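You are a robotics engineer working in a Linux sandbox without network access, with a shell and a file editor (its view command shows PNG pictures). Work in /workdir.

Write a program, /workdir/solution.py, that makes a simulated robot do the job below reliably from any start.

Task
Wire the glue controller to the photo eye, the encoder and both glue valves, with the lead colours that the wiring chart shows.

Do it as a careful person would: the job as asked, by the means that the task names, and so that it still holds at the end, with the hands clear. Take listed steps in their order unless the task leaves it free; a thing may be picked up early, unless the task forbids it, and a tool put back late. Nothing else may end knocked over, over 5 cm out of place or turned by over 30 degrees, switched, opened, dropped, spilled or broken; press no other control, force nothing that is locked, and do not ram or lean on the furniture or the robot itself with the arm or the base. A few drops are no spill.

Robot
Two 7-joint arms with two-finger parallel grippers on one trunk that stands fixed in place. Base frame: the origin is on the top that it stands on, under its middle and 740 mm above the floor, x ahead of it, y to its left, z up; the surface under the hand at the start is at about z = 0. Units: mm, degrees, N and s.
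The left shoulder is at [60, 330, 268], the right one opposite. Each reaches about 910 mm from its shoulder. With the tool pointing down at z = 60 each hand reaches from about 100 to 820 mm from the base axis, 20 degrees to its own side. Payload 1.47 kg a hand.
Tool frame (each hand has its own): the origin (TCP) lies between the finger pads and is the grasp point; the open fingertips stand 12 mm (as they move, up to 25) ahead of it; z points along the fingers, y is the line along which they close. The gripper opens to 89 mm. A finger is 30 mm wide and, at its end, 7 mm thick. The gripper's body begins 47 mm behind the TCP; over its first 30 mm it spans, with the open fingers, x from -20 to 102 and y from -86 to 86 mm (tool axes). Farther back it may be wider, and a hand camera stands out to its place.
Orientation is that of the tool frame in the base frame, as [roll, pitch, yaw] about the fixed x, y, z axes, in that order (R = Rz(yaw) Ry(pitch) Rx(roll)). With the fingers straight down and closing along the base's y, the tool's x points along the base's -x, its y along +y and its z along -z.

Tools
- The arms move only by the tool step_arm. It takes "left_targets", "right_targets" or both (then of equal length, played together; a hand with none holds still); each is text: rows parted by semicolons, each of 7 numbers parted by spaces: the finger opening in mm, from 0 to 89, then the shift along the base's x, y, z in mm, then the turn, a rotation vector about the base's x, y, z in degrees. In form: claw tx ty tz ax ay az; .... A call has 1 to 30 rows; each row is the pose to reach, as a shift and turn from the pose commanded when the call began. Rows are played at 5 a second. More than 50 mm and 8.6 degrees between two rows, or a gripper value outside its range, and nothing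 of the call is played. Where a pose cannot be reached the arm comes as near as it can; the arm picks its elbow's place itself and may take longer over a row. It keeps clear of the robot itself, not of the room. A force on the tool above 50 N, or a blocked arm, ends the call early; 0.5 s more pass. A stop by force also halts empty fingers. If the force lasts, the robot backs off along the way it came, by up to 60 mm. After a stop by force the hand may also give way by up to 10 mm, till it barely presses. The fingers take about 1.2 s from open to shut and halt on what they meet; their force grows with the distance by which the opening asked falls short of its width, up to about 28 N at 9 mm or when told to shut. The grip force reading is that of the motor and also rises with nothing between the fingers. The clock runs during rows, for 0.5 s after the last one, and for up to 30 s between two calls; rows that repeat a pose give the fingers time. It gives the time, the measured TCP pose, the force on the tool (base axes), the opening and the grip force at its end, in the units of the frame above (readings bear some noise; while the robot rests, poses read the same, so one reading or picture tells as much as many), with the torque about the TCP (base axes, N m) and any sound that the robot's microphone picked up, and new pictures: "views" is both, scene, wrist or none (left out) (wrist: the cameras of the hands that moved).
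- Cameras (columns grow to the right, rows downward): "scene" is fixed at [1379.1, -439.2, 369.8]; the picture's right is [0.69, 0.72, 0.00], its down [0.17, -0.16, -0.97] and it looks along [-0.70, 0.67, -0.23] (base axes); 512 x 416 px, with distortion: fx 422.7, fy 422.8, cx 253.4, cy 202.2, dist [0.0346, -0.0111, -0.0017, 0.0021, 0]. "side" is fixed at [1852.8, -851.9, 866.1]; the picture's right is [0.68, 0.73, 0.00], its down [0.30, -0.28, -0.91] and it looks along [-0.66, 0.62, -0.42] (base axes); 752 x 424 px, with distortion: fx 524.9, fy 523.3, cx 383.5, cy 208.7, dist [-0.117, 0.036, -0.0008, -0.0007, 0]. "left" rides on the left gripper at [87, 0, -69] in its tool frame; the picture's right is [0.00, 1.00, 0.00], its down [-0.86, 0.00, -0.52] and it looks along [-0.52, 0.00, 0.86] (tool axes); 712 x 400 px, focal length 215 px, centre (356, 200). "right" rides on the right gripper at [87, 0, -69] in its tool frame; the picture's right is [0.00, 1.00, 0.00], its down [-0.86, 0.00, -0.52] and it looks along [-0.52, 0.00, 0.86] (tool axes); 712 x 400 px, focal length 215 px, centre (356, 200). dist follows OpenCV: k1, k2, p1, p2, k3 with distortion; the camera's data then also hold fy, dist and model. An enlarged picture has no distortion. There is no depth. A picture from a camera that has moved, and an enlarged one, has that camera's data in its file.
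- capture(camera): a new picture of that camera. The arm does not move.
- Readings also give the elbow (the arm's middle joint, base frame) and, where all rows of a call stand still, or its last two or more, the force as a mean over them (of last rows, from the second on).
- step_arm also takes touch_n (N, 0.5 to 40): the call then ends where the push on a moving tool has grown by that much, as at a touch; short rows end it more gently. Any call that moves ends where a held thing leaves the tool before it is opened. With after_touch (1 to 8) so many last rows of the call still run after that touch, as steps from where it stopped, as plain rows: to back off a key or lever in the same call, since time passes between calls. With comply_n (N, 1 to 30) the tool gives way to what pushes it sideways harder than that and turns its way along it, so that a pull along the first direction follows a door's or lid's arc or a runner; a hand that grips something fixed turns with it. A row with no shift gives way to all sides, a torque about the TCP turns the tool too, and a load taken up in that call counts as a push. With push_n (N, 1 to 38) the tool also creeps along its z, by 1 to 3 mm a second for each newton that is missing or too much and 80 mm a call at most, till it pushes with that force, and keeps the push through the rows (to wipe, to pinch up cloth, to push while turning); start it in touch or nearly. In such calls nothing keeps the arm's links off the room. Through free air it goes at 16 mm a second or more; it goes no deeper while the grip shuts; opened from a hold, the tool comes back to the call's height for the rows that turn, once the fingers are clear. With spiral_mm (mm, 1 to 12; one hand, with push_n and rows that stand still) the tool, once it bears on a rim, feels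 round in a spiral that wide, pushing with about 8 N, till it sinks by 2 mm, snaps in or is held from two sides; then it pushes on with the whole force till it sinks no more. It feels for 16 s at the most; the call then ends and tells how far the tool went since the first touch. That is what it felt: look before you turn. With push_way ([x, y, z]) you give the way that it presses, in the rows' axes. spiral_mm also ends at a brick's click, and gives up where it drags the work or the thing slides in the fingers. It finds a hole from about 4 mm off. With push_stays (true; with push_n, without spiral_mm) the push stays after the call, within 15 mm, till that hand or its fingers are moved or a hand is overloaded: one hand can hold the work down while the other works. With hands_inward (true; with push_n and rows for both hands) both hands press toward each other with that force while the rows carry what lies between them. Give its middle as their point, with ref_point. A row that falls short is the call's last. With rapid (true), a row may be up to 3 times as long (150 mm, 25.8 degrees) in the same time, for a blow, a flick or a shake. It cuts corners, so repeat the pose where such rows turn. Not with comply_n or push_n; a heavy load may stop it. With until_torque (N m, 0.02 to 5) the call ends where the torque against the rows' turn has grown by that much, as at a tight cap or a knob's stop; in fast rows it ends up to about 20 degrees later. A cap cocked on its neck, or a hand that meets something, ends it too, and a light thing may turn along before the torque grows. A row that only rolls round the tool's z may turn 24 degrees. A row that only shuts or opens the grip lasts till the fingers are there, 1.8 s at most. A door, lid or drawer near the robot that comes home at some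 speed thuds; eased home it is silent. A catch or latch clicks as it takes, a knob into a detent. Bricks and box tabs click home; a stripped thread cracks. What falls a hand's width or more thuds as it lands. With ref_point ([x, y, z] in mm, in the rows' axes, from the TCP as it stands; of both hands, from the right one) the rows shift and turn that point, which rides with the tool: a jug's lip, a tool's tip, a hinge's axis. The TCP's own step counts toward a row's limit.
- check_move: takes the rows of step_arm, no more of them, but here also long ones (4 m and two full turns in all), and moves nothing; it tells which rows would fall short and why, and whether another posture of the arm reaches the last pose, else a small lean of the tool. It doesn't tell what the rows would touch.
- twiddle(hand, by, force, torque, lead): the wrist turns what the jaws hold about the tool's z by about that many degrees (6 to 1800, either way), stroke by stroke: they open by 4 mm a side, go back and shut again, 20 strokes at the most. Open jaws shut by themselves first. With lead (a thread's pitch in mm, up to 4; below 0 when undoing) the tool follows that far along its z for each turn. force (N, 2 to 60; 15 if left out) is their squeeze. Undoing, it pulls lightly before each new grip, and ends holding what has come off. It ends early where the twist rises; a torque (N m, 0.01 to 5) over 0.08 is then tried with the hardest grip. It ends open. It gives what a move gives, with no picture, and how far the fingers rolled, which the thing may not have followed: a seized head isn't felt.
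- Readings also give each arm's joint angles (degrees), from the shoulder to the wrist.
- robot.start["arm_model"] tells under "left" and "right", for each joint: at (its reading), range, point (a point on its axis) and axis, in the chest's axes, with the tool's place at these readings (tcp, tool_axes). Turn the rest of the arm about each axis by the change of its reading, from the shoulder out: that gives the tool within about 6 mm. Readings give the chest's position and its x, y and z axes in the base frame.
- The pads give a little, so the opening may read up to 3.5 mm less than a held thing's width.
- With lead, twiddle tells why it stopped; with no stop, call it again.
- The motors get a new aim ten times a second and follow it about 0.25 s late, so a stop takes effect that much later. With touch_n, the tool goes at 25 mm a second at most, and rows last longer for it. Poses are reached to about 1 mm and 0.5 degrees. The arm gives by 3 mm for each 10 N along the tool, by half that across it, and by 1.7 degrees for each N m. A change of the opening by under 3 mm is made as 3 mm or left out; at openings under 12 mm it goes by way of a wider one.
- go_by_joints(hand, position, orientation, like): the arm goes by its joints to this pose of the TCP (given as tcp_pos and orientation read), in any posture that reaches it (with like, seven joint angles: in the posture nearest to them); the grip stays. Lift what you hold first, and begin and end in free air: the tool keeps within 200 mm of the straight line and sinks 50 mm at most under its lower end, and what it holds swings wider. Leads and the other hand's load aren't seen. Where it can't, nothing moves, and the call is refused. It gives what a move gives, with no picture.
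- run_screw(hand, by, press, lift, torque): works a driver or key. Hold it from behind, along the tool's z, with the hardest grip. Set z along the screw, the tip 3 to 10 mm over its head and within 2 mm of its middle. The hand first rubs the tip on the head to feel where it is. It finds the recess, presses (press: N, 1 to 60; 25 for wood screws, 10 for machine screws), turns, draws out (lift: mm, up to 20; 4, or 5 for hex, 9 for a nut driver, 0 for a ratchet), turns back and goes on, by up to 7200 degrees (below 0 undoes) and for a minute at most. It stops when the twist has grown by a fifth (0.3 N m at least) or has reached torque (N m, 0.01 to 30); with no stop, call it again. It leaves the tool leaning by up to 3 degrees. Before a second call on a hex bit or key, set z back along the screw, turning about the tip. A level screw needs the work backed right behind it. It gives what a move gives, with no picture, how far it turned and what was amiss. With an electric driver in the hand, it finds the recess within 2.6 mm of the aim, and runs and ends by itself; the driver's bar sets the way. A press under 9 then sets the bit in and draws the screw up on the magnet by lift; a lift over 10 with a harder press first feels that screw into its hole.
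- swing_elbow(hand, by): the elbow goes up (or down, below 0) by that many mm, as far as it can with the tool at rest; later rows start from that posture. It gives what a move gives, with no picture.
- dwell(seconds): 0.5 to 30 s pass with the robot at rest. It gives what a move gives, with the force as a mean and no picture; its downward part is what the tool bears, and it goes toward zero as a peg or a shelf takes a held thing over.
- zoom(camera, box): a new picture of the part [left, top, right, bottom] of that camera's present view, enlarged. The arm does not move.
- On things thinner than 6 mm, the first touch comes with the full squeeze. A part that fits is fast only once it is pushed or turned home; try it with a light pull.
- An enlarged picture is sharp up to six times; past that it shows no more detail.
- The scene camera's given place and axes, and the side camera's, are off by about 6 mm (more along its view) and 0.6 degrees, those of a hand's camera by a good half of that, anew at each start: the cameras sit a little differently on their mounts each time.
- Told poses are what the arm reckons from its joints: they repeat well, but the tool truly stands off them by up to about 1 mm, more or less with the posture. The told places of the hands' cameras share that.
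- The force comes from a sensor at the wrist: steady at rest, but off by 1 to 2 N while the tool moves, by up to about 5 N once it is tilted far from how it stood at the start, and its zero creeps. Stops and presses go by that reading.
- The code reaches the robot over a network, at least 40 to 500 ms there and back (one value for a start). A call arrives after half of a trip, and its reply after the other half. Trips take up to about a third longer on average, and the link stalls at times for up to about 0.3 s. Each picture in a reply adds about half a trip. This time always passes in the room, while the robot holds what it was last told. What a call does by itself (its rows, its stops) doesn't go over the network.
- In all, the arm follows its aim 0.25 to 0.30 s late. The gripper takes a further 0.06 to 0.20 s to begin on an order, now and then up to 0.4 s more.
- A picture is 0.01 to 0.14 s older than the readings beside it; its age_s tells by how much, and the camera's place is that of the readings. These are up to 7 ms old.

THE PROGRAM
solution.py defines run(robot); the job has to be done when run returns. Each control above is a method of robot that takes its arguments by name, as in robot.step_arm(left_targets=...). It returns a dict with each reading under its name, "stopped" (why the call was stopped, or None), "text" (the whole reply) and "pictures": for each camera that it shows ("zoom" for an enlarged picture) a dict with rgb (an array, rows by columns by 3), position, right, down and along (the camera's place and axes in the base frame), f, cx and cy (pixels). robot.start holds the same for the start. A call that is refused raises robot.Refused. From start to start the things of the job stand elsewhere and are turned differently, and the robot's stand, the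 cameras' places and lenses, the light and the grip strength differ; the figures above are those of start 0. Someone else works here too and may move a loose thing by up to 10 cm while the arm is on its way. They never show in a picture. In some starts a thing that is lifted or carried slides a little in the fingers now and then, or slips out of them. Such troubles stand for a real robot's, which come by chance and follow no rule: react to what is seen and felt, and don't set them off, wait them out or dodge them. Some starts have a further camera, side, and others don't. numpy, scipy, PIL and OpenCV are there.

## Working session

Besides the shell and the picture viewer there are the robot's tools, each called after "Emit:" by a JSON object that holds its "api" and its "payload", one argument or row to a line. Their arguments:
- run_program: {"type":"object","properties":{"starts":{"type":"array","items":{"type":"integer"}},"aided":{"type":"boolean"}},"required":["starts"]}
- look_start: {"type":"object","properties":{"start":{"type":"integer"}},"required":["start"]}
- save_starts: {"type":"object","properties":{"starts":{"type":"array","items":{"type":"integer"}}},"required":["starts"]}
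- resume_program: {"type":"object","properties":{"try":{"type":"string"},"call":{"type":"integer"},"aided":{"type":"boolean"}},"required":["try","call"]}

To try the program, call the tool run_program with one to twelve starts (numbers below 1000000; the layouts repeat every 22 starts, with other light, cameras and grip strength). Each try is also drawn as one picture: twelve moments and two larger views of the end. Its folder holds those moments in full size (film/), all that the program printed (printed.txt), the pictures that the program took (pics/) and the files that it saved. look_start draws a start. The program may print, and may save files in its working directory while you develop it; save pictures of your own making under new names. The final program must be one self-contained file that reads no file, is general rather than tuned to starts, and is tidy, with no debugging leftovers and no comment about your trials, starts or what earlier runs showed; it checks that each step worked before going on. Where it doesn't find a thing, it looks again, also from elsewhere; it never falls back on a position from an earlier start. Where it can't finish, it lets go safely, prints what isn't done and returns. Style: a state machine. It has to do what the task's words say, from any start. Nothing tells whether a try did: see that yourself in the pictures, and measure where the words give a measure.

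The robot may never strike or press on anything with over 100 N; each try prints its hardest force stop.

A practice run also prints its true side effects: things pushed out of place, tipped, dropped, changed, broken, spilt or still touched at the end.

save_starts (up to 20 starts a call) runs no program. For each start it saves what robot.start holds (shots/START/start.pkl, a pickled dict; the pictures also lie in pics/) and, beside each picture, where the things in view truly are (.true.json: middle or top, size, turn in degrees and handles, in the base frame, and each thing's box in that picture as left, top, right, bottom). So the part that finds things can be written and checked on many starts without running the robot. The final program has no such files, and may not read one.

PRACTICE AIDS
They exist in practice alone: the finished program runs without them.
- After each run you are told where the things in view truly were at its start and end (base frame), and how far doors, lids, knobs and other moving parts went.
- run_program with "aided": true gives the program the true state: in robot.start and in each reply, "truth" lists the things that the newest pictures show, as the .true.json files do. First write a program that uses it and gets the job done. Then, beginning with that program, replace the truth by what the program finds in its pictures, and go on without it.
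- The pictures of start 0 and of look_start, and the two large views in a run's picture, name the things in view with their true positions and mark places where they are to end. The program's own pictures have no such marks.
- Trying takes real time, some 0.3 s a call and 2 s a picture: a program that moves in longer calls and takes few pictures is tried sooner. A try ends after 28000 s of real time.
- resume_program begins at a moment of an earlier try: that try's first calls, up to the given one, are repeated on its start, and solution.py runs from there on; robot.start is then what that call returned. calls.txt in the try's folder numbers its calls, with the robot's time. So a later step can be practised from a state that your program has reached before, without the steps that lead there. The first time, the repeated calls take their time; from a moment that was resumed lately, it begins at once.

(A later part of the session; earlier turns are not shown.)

```bash
cd /workdir && sed -n 1,420p src/e_job.py
```

```text
# ---------------------------------------------------------------- the job

Task = namedtuple('Task', 'cost hand plug grip socket direct')

PARK = {'left': np.array([480, 630, 260, 0, 0, 0.0]), 'right': np.array([480, -520, 260, 0, 0, 0.0])}
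HOVER_BOX, FINGER_BOX, ROW_BOX = (256, 135, 456, 250), (266, 215, 446, 350), (131, 110, 581, 260)
LOOK_OPENING = 20.0
STAND_OFF = PIN_LENGTH + 16
MOST_SETBACKS = 8     # for one lead
MOST_STEPS = 400


def both(left_y, right_y, x, z, lean):
    """A pose for each hand, with the cameras on the far side."""
    return {hand: np.array([x, y, z, 0, lean, 0.0]) for hand, y in zip(HANDS, (left_y, right_y))}


class Job:
    """The state machine: each state is a method that returns the next one."""

    def __init__(self, robot):
        self.robot = robot
        self.cell = Cell(robot.start)
        self.rig = Rig(robot, self.cell)
        self.colour_of = {}          # socket -> lead colour
        self.views, self.loose = [], []
        self.colour = self.task = None   # the lead in work, and what is being done with it
        self.held = None             # the grip as measured, while a plug is in the fingers
        self.setbacks = Counter()    # by lead colour
        self.missed = []             # grips that failed
        self.phantoms = []           # seeming plugs that a close look did not bear out
        self.hand_at = {}            # socket -> the hand that filled it
        self.unchecked = []          # filled sockets that have not been looked at since

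    def run(self):
        state = self.get_ready
        for _ in range(MOST_STEPS):
            try:
                state = state()
            except (Trouble, self.robot.Refused) as trouble:
                print(f'Setback: {trouble}')
                state = self.after_trouble(state)
            if state is None:
                break
        self.report()

    def after_trouble(self, state):
        if state == self.finish:
            return None
        self.setbacks[self.colour] += 1
        if self.setbacks[None] > MOST_SETBACKS or len(self.cell.sockets) < 8:
            return self.finish
        return self.let_go

    def report(self):
        left = [f'{a} to {b}' for a, b in ROWS if not {a, b} <= self.cell.filled]
        print('Not done: ' + ', '.join(left) if left else 'All four leads are plugged in.')

    def leads_left(self):
        """The colours of the leads that are still to be done, in their order."""
        return [colour for colour in map(self.colour_of.get, WORK_ORDER)
                if self.open_sockets(colour) and self.setbacks[colour] <= MOST_SETBACKS]

    def open_sockets(self, colour):
        return [name for name, own in self.colour_of.items() if own == colour and name not in self.cell.filled]

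    # ---- getting to know the place

    def get_ready(self):
        """Lift both hands, bring the arms into an elbow-up posture and calibrate the cameras."""
        rig = self.rig
        rig.opening = dict.fromkeys(HANDS, 30.0)
        rig.go({hand: [moved(pose, UP * max(0, 400 - pose[2]))] for hand, pose in rig.aim.items()})
        waiting = [('right', -170, 20), ('left', 430, -12)] * 2
        while waiting:
            hand, y, turn = waiting.pop(0)
            try:
                rig.reading = self.robot.go_by_joints(hand=hand, position=[500, y, 420], orientation=[180, 0, 0],
                                                      like=[turn, 0, 0, 90, 0, 90, turn])
                rig.aim[hand] = rig.pose(hand)
                waiting = [other for other in waiting if other[0] != hand]
            except self.robot.Refused:
                if all(other[0] != hand for other in waiting):
                    raise
        self.calibrate()
        return self.find_chart

    def calibrate(self):
        rig, waiting = self.rig, list(HANDS)
        for x in (675, 710, 745):
            rig.go({hand: [pose] for hand, pose in both(400, -100, x, 240, 20).items()})
            for hand in list(waiting):
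                rig.bench_colour[hand] = bench_colour(rig.picture(hand))
                pose = rig.pose(hand)
                error, contrast = mount_error(rig.look(hand, (276, 190, 436, 280)), pose[:3], tool_axes(pose)[0],
                                              rig.width(hand))
                note('mount', hand, error.round(1), round(contrast, 2))
                if contrast > 0.15:
                    rig.mount_error[hand] = error
                    waiting.remove(hand)
            if not waiting:
                return

    def find_chart(self):
        """Read the chart: from the front, else from above."""
        self.rig.opening = dict.fromkeys(HANDS, LOOK_OPENING)
        for poses in (both(330, -130, 510, 350, -30), both(290, -130, 340, 430, 20),
                      both(420, -30, 510, 380, -20), both(200, -240, 420, 430, 10)):
            self.rig.go({hand: [pose] for hand, pose in poses.items()})
            self.cell.chart = read_chart([self.rig.look(hand, (116, 40, 596, 310)) for hand in HANDS])
            if self.cell.chart:
                note('chart', self.cell.chart.top.round(), bearing(self.cell.chart.across).round())
                for names, colour in zip(ROWS, self.cell.chart.colours):
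                    print(f'chart: {names[0]} - {colour} - {names[1]}')
                    self.colour_of.update(dict.fromkeys(names, colour))
                return self.find_sockets
        raise Trouble('the chart cannot be read')

    def find_sockets(self):
        cell, rig, found = self.cell, self.rig, []
        for left_y, right_y, x in ((400, -100, 645), (330, -170, 630), (470, -30, 630), (400, -100, 600),
                                   (260, -240, 640)):
            rig.go({hand: [cell.within_reach(hand, pose)] for hand, pose in both(left_y, right_y, x, 185, -10).items()})
            for hand in HANDS:
                found += find_sockets(rig.look(hand, ROW_BOX))
            named = name_sockets(found)
            if len(named) == 8:
                cell.sockets = named
                note({k: v[:2].round(1).tolist() for k, v in self.cell.sockets.items()})
                return self.look_over
        raise Trouble('not all sockets can be seen')

    def look_over(self):
        """Find the loose plugs, looking from other places for as long as some are missing."""
        cell, rig = self.cell, self.rig
        middle = np.mean([place[1] for place in cell.sockets.values()])
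        wanted = {colour: len(self.open_sockets(colour)) for colour in self.leads_left()}
        rig.opening = dict.fromkeys(HANDS, LOOK_OPENING)
        self.colour = self.task = None
        self.views, self.loose, found = [], [], []
        for shift, out, z in ((0, 70, 250), (110, 30, 270), (-110, 30, 270), (0, -110, 330)):
            if len(self.loose) == sum(wanted.values()):
                break
            poses = both(middle + shift + 250, middle + shift - 250, cell.face + out, z, 22)
            rig.travel({hand: cell.within_reach(hand, pose) for hand, pose in poses.items()})
            views = [rig.look(hand) for hand in HANDS]
            self.views += views
            if cell.bench is None:
                cell.bench = bench_extent(views)
                note('bench', cell.bench)
            found += [plug for view in views for colour in wanted for plug in find_plugs(view, colour, *cell.bench)
                      if not cell.hides(view.eye, plug.at) and not self.is_phantom(plug)]
            self.loose = [plug for colour, count in wanted.items()
                          for plug in distinct([p for p in found if p.colour == colour])[:count]]
        note('loose', len(self.views), *(f'{p.colour[0]}({p.at[0]:.0f},{p.at[1]:.0f},{p.heading:.0f}|{p.score:.1f})' for p in self.loose))
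        return self.plan

    def is_phantom(self, plug):
        return any(other.colour == plug.colour and np.linalg.norm(other.at - plug.at) < 20
                   and plug.score < other.score + 0.2 for other in self.phantoms)

    # ---- deciding

    def view_of(self, point):
        return min(self.views[:2], key=lambda view: np.linalg.norm(view.eye - point))

    def options(self, plug, view, sockets, hands=HANDS):
        """For each socket, the best way to get this plug into it: directly, or by first moving it."""
        cell = self.cell
        poses = grip_poses(GRIPS, plug.at, plug.heading)
        others = [other for other in self.loose if np.linalg.norm(other.at - plug.at) > 13]
        costs = np.array([grip.cost for grip in GRIPS])
        costs += clutter(poses, np.array([grip.width for grip in GRIPS]), plug, view, others)
        best = {}
        for hand in hands:
            good = usable(cell, hand, poses, 2 * BARREL_R + PLAY)
            failed = [task.grip for task in self.missed
                      if task.hand == hand and np.linalg.norm(task.plug.at - plug.at) < 30]
            for socket in sockets:
                reaches = {pitch: serves(cell, hand, socket, pitch) for pitch in {g.pitch for g in GRIPS if g.firm}}
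                for i in np.flatnonzero(good):
                    grip = GRIPS[i]
                    direct = grip.firm and reaches[grip.pitch]
                    cost = costs[i] + 3 * (not direct) + 1.5 * sum(alike(grip, other) for other in failed)
                    if socket not in best or cost < best[socket].cost:
                        best[socket] = Task(cost, hand, plug, grip, socket, direct)
        return best

    def plan(self):
        """Take the leads in their order, and of each first the plug that lies nearer to the devices."""
        if not self.leads_left():
            return self.inspect if self.unchecked else self.finish
        self.colour = self.leads_left()[0]
        sockets = self.open_sockets(self.colour)
        plugs = sorted((plug for plug in self.loose if plug.colour == self.colour), key=lambda plug: plug.at[0])
        ways = [self.options(plug, self.view_of(plug.at), sockets) for plug in plugs]
        stuck = [plug for plug, way in zip(plugs, ways) if not way]
        if stuck or len(plugs) < len(sockets):
            return self.plan_tow(stuck[0] if stuck else None)

        def cost(task):
            # Drawing the first plug far forward would swing the other one away.
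            pull = (self.cell.sockets[task.socket] - task.plug.at) @ level(task.plug.heading)
            return task.cost + sum(other.cost + max(0, pull - 100) / 15
                                   for way in ways[1:] for name, other in way.items() if name != task.socket)

        self.task = min(ways[0].values(), key=cost)
        return self.pick

    def plan_tow(self, plug):
        """Choose where to take the cord of a plug that cannot be gripped, or (None) not even be seen."""
        cell, colour = self.cell, self.colour
        low, high = np.array([cell.face + 10, cell.bench[0][1]]), cell.bench[1]
        spots = cord_spots(self.views[:2], colour, low, high)
        if not len(spots):
            raise Trouble(f'the {colour} lead cannot be found')
        if plug:
            end, hidden = plug.at - BOOT_END * level(plug.heading), 0
        else:
            to_edge = np.minimum(spots[:, :2] - low + [60, 0], high - spots[:, :2]).min(1)
            end, hidden = np.append(spots[to_edge.argmin(), :2], 0), CORD_LENGTH / 2
        lengths = along_cord(spots, end)
        for i in np.argsort(lengths)[::5]:
            at = np.append(spots[i, :2], CORD_R)
            tried = any(np.linalg.norm(task.plug.at - at) < 25 for task in self.missed if task.grip == CORD_GRIP)
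            for hand, heading in product(HANDS, spots[i, 2] + np.array([0, -180])):
                cord, pose = Plug(colour, at, heading, 0), grip_poses([CORD_GRIP], at, [heading])
                if (30 < lengths[i] < CORD_LENGTH and not tried and usable(cell, hand, pose, 2 * CORD_R + PLAY + 6)[0]
                        and clutter(pose, np.array([2 * CORD_R]), cord, self.view_of(at), self.loose)[0] < 1):
                    self.task = Task(0, hand, cord, CORD_GRIP, None, False)
                    return partial(self.tow, end, lengths[i] + hidden)
        raise Trouble(f'the {colour} cord cannot be gripped')

    # ---- handling a plug

    def hover(self, hand, pose):
        """Bring the hand over a grip pose, the other one out of its way, and take a close look."""
        idle = HANDS[hand == 'left']
        self.rig.travel({hand: self.cell.within_reach(hand, backed(pose, HOVER)), idle: PARK[idle]})
        return self.rig.look(hand, HOVER_BOX)

    def pick(self):
        """Look at the plug from close above and take it."""
        rig, task, view = self.rig, self.task, None
        for _ in range(3):
            pose = grip_pose(task.grip, task.plug.at, task.plug.heading)
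            if view and rig.miss(task.hand, backed(pose, HOVER)) < 25:
                break
            rig.opening[task.hand] = task.grip.width + PLAY
            view = self.hover(task.hand, pose)
            seen = find_plugs(view, self.colour, task.plug.at - 30, task.plug.at + 30)
            if not seen:
                self.phantoms.append(task.plug)
                raise Trouble('the plug is no longer where it was')
            plug = min(seen, key=lambda p: np.linalg.norm(p.at - task.plug.at))
            task = self.options(plug, view, [task.socket], [task.hand]).get(task.socket)
            if task is None:
                raise Trouble('the plug cannot be gripped where it is')
            note('pick', task.hand, plug.colour, plug.at.round(1), round(plug.heading), task.socket, task.direct,
                 task.grip[:4], round(task.cost, 1))
        self.task = task
        self.take(draw_back=cord_across_pin(view, self.colour, task.plug.at, level(task.plug.heading)))
        return self.insert if task.direct else self.lay

    def take(self, draw_back=False):
        """Feel down to the bench, shut the fingers and lift, if need be drawing the pin from under a cord first."""
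        rig, (_, hand, plug, grip, _, _) = self.rig, self.task
        self.missed.append(self.task)
        self.unchecked = list(self.cell.filled)
        pose = grip_pose(grip, plug.at, plug.heading)
        dip = PLAY / 2 * abs(np.sin(np.radians(grip.roll)))   # the lower finger rises by this as it shuts
        rig.opening[hand] = grip.width + PLAY
        rig.travel({hand: backed(pose, 45)})
        rig.go({hand: [backed(pose, 19)]})
        touched = rig.feel(hand, moved(pose, UP * (dip + 0.7)), 6)
        short = rig.pose(hand)[2] - pose[2] - dip
        if short < 2:
            rig.play({hand: rig.rows(hand, [pose], 5)})
        elif grip.bite - short < 1.5:
            raise Trouble('the fingers came down on something')
        f0 = rig.force(hand)
        rig.set_fingers(hand, 0)
        note('  closed', touched, round(short, 1), f0, rig.force(hand), rig.width(hand), (rig.pose(hand) - pose).round(1)[:3], 'DRAW' * draw_back)
        self.held = grip._replace(rise=grip.rise + rig.pose(hand)[2] - pose[2])
        self.check_hold()
        clear = moved(pose, 4 * UP - (PIN_LENGTH + 8) * level(plug.heading))
        if draw_back and usable(self.cell, hand, clear[None], grip.width)[0]:
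            rig.go({hand: [moved(pose, 3 * UP), clear, backed(clear, HOVER)]}, pace=20)
        else:
            rig.go({hand: [backed(pose, HOVER)]}, pace=25)
        self.check_hold()

    def check_hold(self):
        width = self.rig.width(self.task.hand)
        if not -2.5 < width - self.held.width < 1.2:
            self.held = None
            raise Trouble(f'the fingers do not hold the lead as they should ({width:.1f} mm)')

    def held_plug(self):
        """The place and direction of the plug in the fingers."""
        pose, own = self.rig.pose(self.task.hand), grip_pose(self.held, np.zeros(3), 0)
        turn = tool_axes(pose)[0] @ tool_axes(own)[0].T
        return pose[:3] - turn @ own[:3], turn[:, 0]

    def carry(self, goal, *then):
        hand = self.task.hand
        self.rig.go({hand: self.rig.route(hand, goal, held_outline(self.held)) + list(then)}, pace=32)
        self.check_hold()

    def put_down(self, pose):
        rig, hand = self.rig, self.task.hand
        self.carry(backed(pose, HOVER), backed(pose, 15))
        rig.feel(hand, pose, 5)
        rig.set_fingers(hand, self.held.width + PLAY)
        self.held = None
        rig.go({hand: [backed(pose, HOVER)]})

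    def tethered(self, places, length):
        """Which places are farther than this from a socket that holds the lead's other plug."""
        return np.any([np.linalg.norm(places - self.cell.sockets[name], axis=1) > length if name in self.cell.filled
                       else np.zeros(len(places), bool) for name, own in self.colour_of.items() if own == self.colour], 0)

    def lay(self):
        """Put the plug down where it lies free and can be taken straight to its socket."""
        cell, (_, hand, plug, _, socket, _) = self.cell, self.task
        places, room = good_places(cell, self.views[:2], self.loose, [socket])
        at = places * [1, 1, 0] + (BARREL_R + 0.5) * UP
        shift = at - plug.at
        cost = (np.linalg.norm(shift, axis=1) + 0.7 * abs(wrap(places[:, 2] - plug.heading)) - 7 * room
                + 0.5 * np.maximum(0, -shift @ level(plug.heading)))
        order = np.argsort(cost)
        order = order[~self.tethered(at[order], 0.75 * CORD_LENGTH)][:600]
        poses = np.zeros((0, 6))
        if len(order):
            poses = np.stack([grip_poses([self.held._replace(roll=roll)], at[order], places[order, 2])
                              for roll in (0, self.held.roll / 2)], 1).reshape(-1, 6)
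            poses = poses[usable(cell, hand, poses, self.held.width + PLAY)]
        if not len(poses):
            raise Trouble('there is no free place for the plug')
        self.put_down(poses[0])
        note('  laid', self.rig.pose(hand).round())
        self.missed.pop()
        return self.look_over

    def tow(self, end, length):
        """Take the cord, and drag the plug that trails this far behind into the open."""
        rig, cell, (_, hand, cord, grip, _, _) = self.rig, self.cell, self.task
        rig.opening[hand] = grip.width + PLAY
        view = self.hover(hand, grip_pose(grip, cord.at, cord.heading))
        spots = cord_spots([view], self.colour, cord.at - 12, cord.at + 12)
        if not len(spots):
            self.missed.append(self.task)
            raise Trouble('the cord is no longer where it was')
        gaps = np.linalg.norm(spots[:, :2] - cord.at[:2], axis=1)
        x, y, _ = spots[gaps < gaps.min() + 5].mean(0)
        turn = (spots[gaps.argmin(), 2] - cord.heading + 90) % 180 - 90
        cord = cord._replace(at=np.array([x, y, CORD_R]), heading=cord.heading + turn)
        self.task = self.task._replace(plug=cord)

        low, high = cell.bench
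        goals = lattice(np.arange(cell.face + 70, high[0] - 50, 20), np.arange(low[1] + 50, high[1] - 50, 20), [12])
        trail = end - goals
        distance = np.linalg.norm(trail, axis=1)
        plug_x = goals[:, 0] + trail[:, 0] * np.minimum(1, length / distance)
        cost = (abs(plug_x - cell.face - 100) + np.maximum(0, length - distance)
                + 0.15 * np.linalg.norm(goals - cord.at, axis=1))
        forward = np.sign(level(cord.heading) @ (end - cord.at))
        poses = grip_poses([grip], goals, bearing(forward * trail))
        good = usable(cell, hand, poses, grip.width + PLAY) & ~self.tethered(goals, max(250, CORD_LENGTH - length - 60))
        if not good.any():
            self.missed.append(self.task)
            raise Trouble('there is nowhere to drag the cord')
        note('tow', hand, cord.at.round(), round(cord.heading), round(length), poses[good][cost[good].argmin()].round())
        self.take()
        self.put_down(poses[good][cost[good].argmin()])
        self.setbacks[self.colour] += 1
        return self.look_over

    def at_socket(self, grip, out, up=0):
        """The tool's pose with a plug that stands this far out from its seat."""
        return grip_pose(grip._replace(roll=0), seat_of(self.cell.sockets[self.task.socket]) + [out, 0, up], 180.0)

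    def line_up(self):
        """Look at plug and socket, and correct the aim till the pin points at the hole."""
        rig, cell, hand, name = self.rig, self.cell, self.task.hand, self.task.socket
        for _ in range(3):
            view = rig.look(hand, FINGER_BOX)
            shift = shift_in_hand(view, self.colour, *self.held_plug())
            place, match = find_socket(view, cell.sockets[name], 7)
            note('  stand-off', shift, (place - cell.sockets[name]).round(1)[:2], round(match, 2))
            if shift is None:
                raise Trouble('the plug cannot be seen in the fingers')
            self.held = slipped(self.held, *shift)
            if cord_across_pin(view, self.colour, *self.held_plug()):
                raise Trouble('a cord has caught on the pin')
            aside = place[1] - cell.sockets[name][1] if match > 0.55 else 0
            cell.sockets[name][1] += aside
            way = [self.at_socket(self.held, out) for out in (STAND_OFF, 5)]
            if (abs(self.held.along - self.task.grip.along) > 10 or not -6 < self.held.pitch < 18
                    or cell.margin(hand, way).min() < -3):
                raise Trouble('the plug has slipped in the fingers')
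            if abs(aside) < 2.5 and abs(shift[1]) < 5:
                return
            rig.go({hand: way[:1]})

    def insert(self):
        """Line the pin up with the socket, feel it in and push it home."""
        rig, cell, hand, name = self.rig, self.cell, self.task.hand, self.task.socket

        def out():
            return self.held_plug()[0][0] - seat_of(cell.sockets[name])[0]

        self.carry(self.at_socket(self.held, STAND_OFF, 40), self.at_socket(self.held, STAND_OFF))
        self.line_up()
        rig.go({hand: [self.at_socket(self.held, PIN_LENGTH + 8)]})
        touched = rig.feel(hand, self.at_socket(self.held, PIN_LENGTH - 12), 7, pace=4)
        note('  felt', touched, round(out(), 1), rig.force(hand))
        if out() > PIN_LENGTH - 8:
            rig.push(hand, 10, 4, spiral_mm=7)
            note('  spiral', round(out(), 1), rig.force(hand), rig.reading['stopped'], (rig.pose(hand) - self.at_socket(self.held, out())).round(1))
```

```bash
cd /workdir && sed -n '421,$p' src/e_job.py; cat src/z_dev.py; cat dev/build.sh
```

```text
        home = entered = out() <= PIN_LENGTH - 8
        if entered:
            for rows in (9, 6):
                home = rig.push(hand, 34, rows, comply_n=1)
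                note('  push', home, round(out(), 1), rig.force(hand), (rig.pose(hand) - self.at_socket(self.held, out())).round(1))
                if home:
                    break
        rig.ease(hand)
        if entered and not home:
            proud = standing_out(rig.look(hand, FINGER_BOX), self.colour, cell.sockets[name])
            note('  proud', proud)
            entered = proud is not None and proud < PIN_LENGTH - 10
        if not entered:
            rig.go({hand: [moved(rig.aim[hand], (STAND_OFF - out(), 0, 0)), self.at_socket(self.held, STAND_OFF, 40)]},
                   pace=10)
            raise Trouble('the pin did not find the socket')
        cell.filled.add(name)
        self.hand_at[name] = hand
        self.unchecked.append(name)
        self.missed.pop()
        self.leave_socket()
        note('  done', name, rig.reading['t'])
        return self.look_over if home else self.inspect

    def leave_socket(self):
        rig, hand, self.held = self.rig, self.task.hand, None
        rig.set_fingers(hand, 2 * BARREL_R + PLAY)
        rig.go({hand: [moved(rig.aim[hand], (3, 0, 25)), moved(rig.aim[hand], (20, 0, 75))]})

    def inspect(self):
        """Look closely at a filled socket: a plug that stands out is pressed home, a lost one fetched again."""
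        cell, name = self.cell, self.unchecked.pop()
        hand, self.colour = self.hand_at[name], self.colour_of[name]
        self.task = Task(0, hand, None, BOOT_GRIP, name, True)
        self.rig.opening[hand] = 2 * BARREL_R + PLAY
        for out, up in ((-8, 0), (15, -15)):
            view = self.hover(hand, self.at_socket(BOOT_GRIP, out, up))
            proud = standing_out(view, self.colour, cell.sockets[name])
            note('inspect', name, proud)
            if proud is not None:
                break
        if proud is None and find_socket(view, cell.sockets[name], 3)[1] > 0.7:
            cell.filled.remove(name)
            raise Trouble(f'the plug has come out of {name}')
        if proud is not None and proud > 5:
            cell.filled.remove(name)
            if self.setbacks[self.colour] <= MOST_SETBACKS:
                return partial(self.press_home, proud)
        return self.inspect if self.unchecked and not self.leads_left() else self.look_over

    def press_home(self, proud):
        """Shut the fingers round the boot of a plug that stands out, and push on the barrel's shoulder."""
        rig, hand, name = self.rig, self.task.hand, self.task.socket
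        self.cell.filled.add(name)
        self.unchecked.append(name)
        self.setbacks[self.colour] += 1
        pose = self.at_socket(BOOT_GRIP, proud)
        rig.go({hand: [moved(pose, 45 * UP), moved(pose, 20 * UP)]})
        rig.feel(hand, pose, 8)
        rig.set_fingers(hand, 0)
        w = rig.width(hand)
        home = rig.push(hand, 38, 10, comply_n=1)
        note('  press', w, home, rig.force(hand), (rig.pose(hand) - pose).round(1))
        rig.ease(hand)
        self.leave_socket()
        return self.inspect

    def let_go(self):
        """After a setback: put back what the hand holds, open it and draw it up."""
        rig, task = self.rig, self.task
        if task:
            hand = task.hand
            if self.held and rig.width(hand) > self.held.width - 2.5:
                pose = grip_pose(self.held, task.plug.at + 0.5 * UP, task.plug.heading)
                try:
                    self.put_down(pose)
                except Trouble:
                    rig.feel(hand, moved(rig.aim[hand], -UP * (rig.aim[hand][2] - pose[2])), 5)
            self.held = self.task = None
            if rig.opening[hand] == 0:
                rig.set_fingers(hand, max(rig.width(hand), BARREL_R) + PLAY)
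            if rig.aim[hand][2] < HOVER:
                rig.go({hand: [backed(rig.aim[hand], HOVER - 20)]}, pace=25)
        return self.look_over

    def finish(self):
        if self.cell.chart:
            self.rig.travel(PARK)


def alike(a, b):
    return a.width == b.width and a.flip == b.flip and abs(a.pitch - b.pitch) < 12 and abs(a.roll - b.roll) < 6


def run(robot):
    Job(robot).run()


# ---- development only
import pickle, time, traceback
_notes = open('notes.txt', 'w')
_rec = []
def note(*a):
    with np.printoptions(suppress=True, precision=1):
        _notes.write(f'[{len(_rec)}] ' + ' '.join(str(x) for x in a).replace('np.float64', '') + '\n'); _notes.flush()
_print = print
def print(*a):
    note('PRINT', *a)
    if not str(a[0]).startswith('chart'): _print(*a)
def _slim(r):
    r = dict(r)
    r['pictures'] = {k: dict(p, rgb=cv2.imencode('.jpg', p['rgb'], [1, 96])[1]) for k, p in r.get('pictures', {}).items()}
    return r
class _Spy:
    def __init__(s, robot):
        s._r = robot; s.start = robot.start; s.Refused = robot.Refused
    def __getattr__(s, name):
        def call(**kw):
            r = getattr(s._r, name)(**kw)
            _rec.append((name, kw, _slim(r)))
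            if r.get('stopped') and 'touch_n' not in kw: note('STOPPED', r['stopped'])
            return r
        return call
_run = run
def run(robot):
    t0 = time.time()
    try:
        _run(_Spy(robot))
    except Exception:
        note(traceback.format_exc()); raise
    finally:
        note('real', round(time.time() - t0))
        pickle.dump((_slim(robot.start), _rec), open('log.pkl', 'wb'))
#!/bin/sh
cd /workdir
cat src/a_head.py src/b_see.py src/c_plan.py src/d_move.py src/e_job.py > dev/sol.py
cat dev/sol.py src/z_dev.py > solution.py
echo "def note(*a): print(*a)" >> dev/sol.py
python3 -c "import sys; sys.path.insert(0,'dev'); import sol"
```

```bash
cd /workdir && cat src/b_see.py
```

```text
# ---------------------------------------------------------------- seeing

class View:
    """A hand camera's picture, scaled so that the grey bench reads 1 in every channel."""

    def __init__(self, picture, mount_error, bench_colour):
        self.axes = np.array([picture[k] for k in ('right', 'down', 'along')], float)
        self.eye = np.array(picture['position'], float) + mount_error @ self.axes
        self.f, self.centre = picture['f'], np.array([picture['cx'], picture['cy']]) - 0.5
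        self.rgb = (picture['rgb'] / bench_colour).astype(np.float32)
        self.grey = self.rgb.mean(2)
        hue, saturation, self.value = cv2.split(cv2.cvtColor(cv2.GaussianBlur(self.rgb, (0, 0), 0.7),
                                                             cv2.COLOR_RGB2HSV))
        self.chroma = saturation * self.value
        near = {name: np.clip((half - abs(wrap(hue - middle))) / 6 + 0.5, 0, 1)
                for name, (middle, half, _) in HUES.items()}
        self.tint = {name: near[name] * np.clip(2 * self.chroma / strength - 0.5, 0, 1)
                     * np.clip(saturation / 0.1 - 2, 0, 1) for name, (_, _, strength) in HUES.items()}
        self.hue = {name: near[name] * np.clip(saturation / 0.3 - 0.7, 0, 1) for name in HUES}   # also in shadow

    def pixels(self, points):
        seen = (points - self.eye) @ self.axes.T
        return self.centre + self.f * seen[..., :2] / np.maximum(seen[..., 2:], 1e-3)

    def read(self, image, points, outside=0.0):
        """The image's values where these points appear."""
        uv = self.pixels(points)
        return map_coordinates(image, [uv[..., 1], uv[..., 0]], order=1, cval=outside)

    def shows(self, points):
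        uv = self.pixels(points)
        return ((uv >= 0) & (uv <= np.array(self.grey.shape[::-1]) - 1)).all(-1)


def bench_colour(picture):
    """The colour of the bench in a picture that mostly shows it."""
    return np.median(picture['rgb'][30:200].reshape(-1, 3), axis=0)


def mount_error(view, tcp, axes, opening):
    """How far the camera sits off its told place (its own axes), from the fingertips' outline, and the contrast."""
    outer = opening / 2 + FINGER_THICK + 0.6
    end = [(outer - t, FINGER_TIP, 0, 1) for t in np.linspace(0.9, 4.4, 8)]
    side = [(outer, FINGER_TIP - t, 0.5, 0) for t in np.linspace(1, 10, 10)]
    y, z, out_y, out_z = np.array(end + side).T

    def outline(way):
        half = np.column_stack([np.full(len(y), FINGER_HALF), y + way * out_y, z + way * out_z])
        return tcp + np.vstack([half, half * [1, -1, 1]]) @ axes.T

    def contrast(errors, gap):
        shift = (errors @ view.axes)[:, None]
        outside, inside = (np.minimum(view.read(view.value, outline(way) - shift), 0.9) for way in (gap, -gap))
        return (outside - inside).mean(1)

    rough, _ = climb(lambda e: contrast(e, 0.9), np.zeros(3), [((12, 0.6), (12, 0.6), (18, 1.5))])
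    return climb(lambda e: contrast(e, 0.3), rough, [((0.8, 0.1), (0.8, 0.1), (4, 0.25))])


def read_chart(views):
    """Fit the chart, standing or lying on its back, to its four coloured bars and read their colours."""
    bars = lattice(89 + 44.5 * np.arange(4), span(72, 24))
    blanks = lattice(89 + 44.5 * np.arange(4) + 15, span(45, 45))

    def frame(places, height, slope):
        front = level(places[:, 2])
        downward = front * np.cos(np.radians(slope)) + UP * np.sin(np.radians(slope))
        return np.column_stack([places[:, :2], np.full(len(places), height)]), np.cross(UP, front), downward

    def spots(places, lie, marks):
        top, across, downward = (v[:, None] for v in frame(places, *lie))
        return top + marks[:, :1] * downward + marks[:, 1:] * across

    def fit(lie, blur, start, stages):
        paper = [np.clip(v.rgb.min(2) - 0.7, 0, 0.4) / 0.4 for v in views]
        ink = [sum(v.tint.values()) * (cv2.blur(p, (31, 31)) > 0.4) for v, p in zip(views, paper)]
        ink = [cv2.GaussianBlur(cv2.dilate(i, np.ones((blur, blur))), (0, 0), 1.5) for i in ink]

        def score(places):
            on, off = spots(places, lie, bars), spots(places, lie, blanks)
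            return sum(v.read(i, on).mean(1) + 0.3 * v.read(p, off).mean(1)
                       for v, i, p in zip(views, ink, paper)) / len(views)
        return climb(score, start, stages)

    fits = []
    for lie in ((265, -60), (19, 38)):   # height of the title edge, slope of the page
        place, _ = fit(lie, 9, (250, 50, 0), [((130, 6), (240, 20), (30, 4))])
        place, score = fit(lie, 1, place, [((12, 2), (24, 4), (6, 1))])
        fits.append((score, lie, place))
    _, lie, place = max(fits, key=lambda f: f[0])
    on = spots(place[None], lie, bars)[0]
    shares = np.array([np.max([v.read(cv2.dilate(v.tint[name], np.ones((5, 5))), on).reshape(4, -1).mean(1)
                               for v in views], axis=0) for name in HUES])
    colours = [list(HUES)[i] for i in shares.argmax(0)]
    if shares.max(0).min() < 0.4 or len(set(colours)) < 4:
        return None
    return Chart(*(v[0] for v in frame(place[None], *lie)), colours)


def socket_match(view, places):
    """How well a socket's rings match the picture at these (x, y) places, from -1 to 1."""
    radius, angle = lattice(np.arange(1.2, 9, 0.93), np.arange(0, 360, 24)).T
    disc = radius[:, None] * np.roll(level(angle + 40 * radius), 1, axis=1)
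    rings = np.interp(radius, [0, 2.4, 3.6, 5, 7, 8.6], [0, 0, 0.7, 0.1, 0.1, 1])
    rings = unit(rings - rings.mean())
    centres = np.column_stack([places, np.full(len(places), SOCKET_Z)])
    seen = np.sqrt(view.read(view.value, centres[:, None] + disc))
    seen -= seen.mean(1, keepdims=True)
    return seen @ rings / np.sqrt((seen ** 2).sum(1) + 0.15)


def find_socket(view, near, reach):
    """The socket within reach of a place, and its match."""
    place, match = climb(lambda p: socket_match(view, p), near[:2], [((reach, 0.7),) * 2, ((0.8, 0.2),) * 2])
    return np.append(place, SOCKET_Z), match


def find_sockets(view):
    """All sockets in the picture, as (match, colour of the housing, place)."""
    xs, ys = np.arange(480, 660, 1.0), view.eye[1] + np.arange(-330, 330, 1.0)
    places = lattice(xs, ys, [SOCKET_Z])
    dark = view.read(cv2.blur(view.value, (5, 5)), places, outside=9) < 0.8
    match = np.zeros(len(places))
    match[dark] = np.concatenate([socket_match(view, part[:, :2]) for part in np.array_split(places[dark], 20)])
    match = match.reshape(len(xs), len(ys))
    found = []
    for i, j in np.argwhere((match == maximum_filter(match, 25)) & (match > 0.58)):
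        place, score = find_socket(view, (xs[i], ys[j]), 1.4)
        around = place + lattice([0], [-16, -13, 13, 16], span(8, 2))
        shares = {name: view.read(view.tint[name], around).mean() for name in HUES}
        housing = max(shares, key=shares.get)
        if shares[housing] < 0.5:
            housing = 'black' if np.median(view.read(view.value, around)) < 0.55 else 'grey'
        found.append((score, housing, place))
    return found


def name_sockets(found):
    """Name the sockets: four in a row on the grey controller, and one on each device in line with them."""
    def best(housing, x, y=None):
        return max((f for f in found if f[1] == housing and abs(f[2][0] - x) < 10
                    and (y is None or abs(f[2][1] - y) < 18)), key=lambda f: f[0], default=None)

    rows = [[best('grey', at[0], at[1] + k * SOCKET_PITCH) for k in range(4)] for _, housing, at in found
            if housing == 'grey']
    rows = [row for row in rows if all(row)]
    if not rows:
        return {}
    row = max(rows, key=lambda r: sum(f[0] for f in r))
    x, y, _ = np.mean([f[2] for f in row], axis=0)
    named = {names[0]: np.array([x, y + (k - 1.5) * SOCKET_PITCH, SOCKET_Z]) for k, names in enumerate(ROWS)}
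    for housing, name in HOUSINGS.items():
        device = best(housing, x)
        if device:
            named[name] = device[2]
    return named


def fit_plug(view, colour, near):
    """Fit a lying plug to the picture: coloured barrel, black boot and cord behind, bright pin ahead."""
    tint = view.tint[colour]
    plain = np.clip(2 - view.chroma / 0.2, 0, 1)
    dark = np.clip((0.75 - view.value) / 0.3, 0, 1) * plain
    metal = np.clip(abs(view.grey - cv2.blur(view.grey, (31, 31))) / 0.3, 0, 1) * plain
    cord = np.clip(2 * cv2.dilate(tint, np.ones((3, 3))), 0, 1)
    slant = (np.append(near, BARREL_R) - view.eye) / (view.eye[2] - BARREL_R)
    parts = ((tint, lattice(span(12, 4), [-5.5, -2, 2, 5.5]), 1.0),
             (tint, lattice(span(12, 6), [-9, 9]), -0.6),
             (tint, lattice([-18, 18], [-5.5, 5.5]), -0.3),
             (dark, lattice([-21, -18.5], [-1.5, 1.5]), 0.35),
             (cord, lattice([-29, -33, -37], [-1, 1]), 0.3),
             (metal, lattice(np.arange(22, 43, 4), [-2, 0, 2]), 0.3))

    def score(tries):
        ahead = level(tries[:, 2])
        aside = np.cross(UP, ahead)
        aside *= np.hypot(1, aside @ slant)[:, None]
        at = np.column_stack([tries[:, :2], np.full(len(tries), BARREL_R)])[:, None]
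        return sum(weight * view.read(image, at + marks[:, :1] * ahead[:, None] + marks[:, 1:] * aside[:, None]).mean(1)
                   for image, marks, weight in parts)

    (x, y, heading), match = climb(score, (*near, 0), [((9, 1.5), (9, 1.5), (180, 8)), ((2, 0.5), (2, 0.5), (8, 1))])
    at, ahead = np.array([x, y, BARREL_R]), level(heading)
    marks = lattice(span(20, 0.5), [-6, -5, 5, 6])
    weight = view.read(tint, at + marks[:, :1] * ahead + marks[:, 1:] * np.cross(UP, ahead))
    at += ahead * (weight @ marks[:, 0]) / (weight.sum() + 1)
    return Plug(colour, at, wrap(heading), match)


def find_plugs(view, colour, low, high):
    """The plugs of one colour that lie on the bench between two corners, best match first."""
    xs, ys = np.arange(low[0], high[0], 1.5), np.arange(low[1], high[1], 1.5)
    tint = view.read(view.tint[colour], lattice(xs, ys, [BARREL_R])).reshape(len(xs), len(ys))
    thick, wide = cv2.GaussianBlur(tint, (0, 0), 3), cv2.blur(tint, (31, 31))
    peaks = np.argwhere((thick == maximum_filter(thick, 17)) & (thick > 0.5) & (wide < 0.45))
    plugs = [fit_plug(view, colour, (xs[i], ys[j])) for i, j in peaks[:12]]
    return distinct([plug for plug in plugs if plug.score > 0.9])


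def distinct(plugs):
    kept = []
    for plug in sorted(plugs, key=lambda p: -p.score):
        if all(np.linalg.norm(plug.at - other.at) > 13 for other in kept):
            kept.append(plug)
    return kept


def edge_match(view, colour, at, ahead, front):
    """Score for (slide forward, tilt of the pin toward the camera's side) of a plug, from the ends of boot and barrel."""
    aside = unit(np.cross(view.eye - at, ahead))
    above = np.cross(ahead, aside)
    steps, sides = lattice([-5, -3, -1.6, -0.8, -0.3, 0.3, 0.8, 1.6, 3, 5], [-0.8, 0.8]).T
    # Each edge: its image, its place along and over the axis, and a weight that is above 0 where the colour begins.
    edges = ((view.hue[colour], -BOOT_END, 2.3, -0.5), (view.hue[colour], -BARREL_HALF, 4.2, 1),
             (view.tint[colour], BARREL_HALF, BARREL_R + 0.3, -front))

    def score(tries):
        slide, tilt, total = tries[:, :1], np.radians(tries[:, 1:]), 0
        for image, along, height, weight in edges:
            forward = slide + (along + steps) * np.cos(tilt) - height * np.sin(tilt)
            upward = (along + steps) * np.sin(tilt) + height * np.cos(tilt)
            points = at + forward[..., None] * ahead + upward[..., None] * above + sides[:, None] * aside
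            total += weight * view.read(image, points) @ np.sign(steps)
        return 2 * total / ((1.5 + front) * len(steps))
    return score


def shift_in_hand(view, colour, at, ahead):
    """How far a held plug has slid forward and tilted its pin up, or None if it is not seen."""
    shift, match = climb(edge_match(view, colour, at, ahead, 1.5), (0, 0),
                         [((14, 0.7), (30, 1.5)), ((1, 0.1), (2, 0.25))])
    return shift if match > 0.55 else None


def standing_out(view, colour, socket):
    """How far the plug in a socket stands out from its seat, or None if it is not seen."""
    (slide, _), match = climb(edge_match(view, colour, seat_of(socket), level(180.0), 0), (-12, 0),
                              [((22, 0.4), (0, 1))])
    return -slide if match > 0.55 else None


def cord_across_pin(view, colour, at, ahead):
    """Whether another lead's cord seems to cross this plug's pin."""
    pin = at + np.arange(BARREL_HALF + 4, BARREL_HALF + PIN_LENGTH + 2, 0.5)[:, None] * ahead + PIN_R * UP
    return any((view.read(tint, pin) > 0.6).sum() > 4 for name, tint in view.tint.items() if name != colour)


def nearest_reading(views, images, points, outside):
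    """For each point, what the nearest view that shows it has there in its image."""
    nearest = np.argmin([np.linalg.norm(points - v.eye, axis=-1) + 1e4 * ~v.shows(points) for v in views], axis=0)
    return np.choose(nearest, [v.read(image, points, outside) for v, image in zip(views, images)])


def cord_spots(views, colour, low, high):
    """Spots (x, y, heading) between two corners where a cord lies straight on the bench."""
    images = [np.clip(3 * v.tint[colour], 0, 1) for v in views]
    ground = lattice(np.arange(low[0], high[0], 2.0), np.arange(low[1], high[1], 2.0), [CORD_R])
    ground = ground[nearest_reading(views, images, ground, 0) > 0.6]
    headings = np.arange(0, 180, 7.5)
    ahead = level(headings)[:, None]

    def along_line(aside):
        marks = span(14, 3.5)[:, None] * ahead + aside * np.cross(UP, ahead)
        return nearest_reading(views, images, ground[:, None, None] + marks, 0).mean(2)

    straight = along_line(0) - along_line(6) - along_line(-6)
    good = straight.max(1) > 0.6
    return np.column_stack([ground[good, :2], headings[straight[good].argmax(1)]])


def along_cord(spots, end):
    """Each spot's distance from a point near the cord's end, measured along the cord."""
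    points = np.vstack([end[:2], spots[:, :2]])
    gaps = np.linalg.norm(points[:, None] - points, axis=2) + 1e-3
    return dijkstra(gaps + 10 * np.maximum(0, gaps - 40), indices=0)[1:]


def seat_of(socket):
    """Where the barrel's middle is once the plug is home."""
    return socket + [BARREL_HALF - 1.5, 0, 0]


def bench_extent(views):
    """The corners of the bench top in front of the devices, from where its plain grey ends."""
    xs, ys = np.arange(600, 1100, 4.0), np.arange(-700, 1000, 4.0)
    places = lattice(xs, ys, [0])
    plain = np.max([v.read(((v.chroma < 0.12) & (abs(v.grey - 1) < 0.35)).astype(np.float32), places)
                    for v in views], axis=0).reshape(len(xs), len(ys))
    plain = cv2.morphologyEx((plain > 0.5).astype(np.uint8), cv2.MORPH_OPEN, np.ones((7, 7)))
    rows, columns = plain.sum(1), plain.sum(0)
    xs, ys = xs[rows > 0.3 * rows.max()], ys[columns > 0.3 * columns.max()]
    return np.array([200, ys[0]]), np.array([xs[-1], ys[-1]])
```

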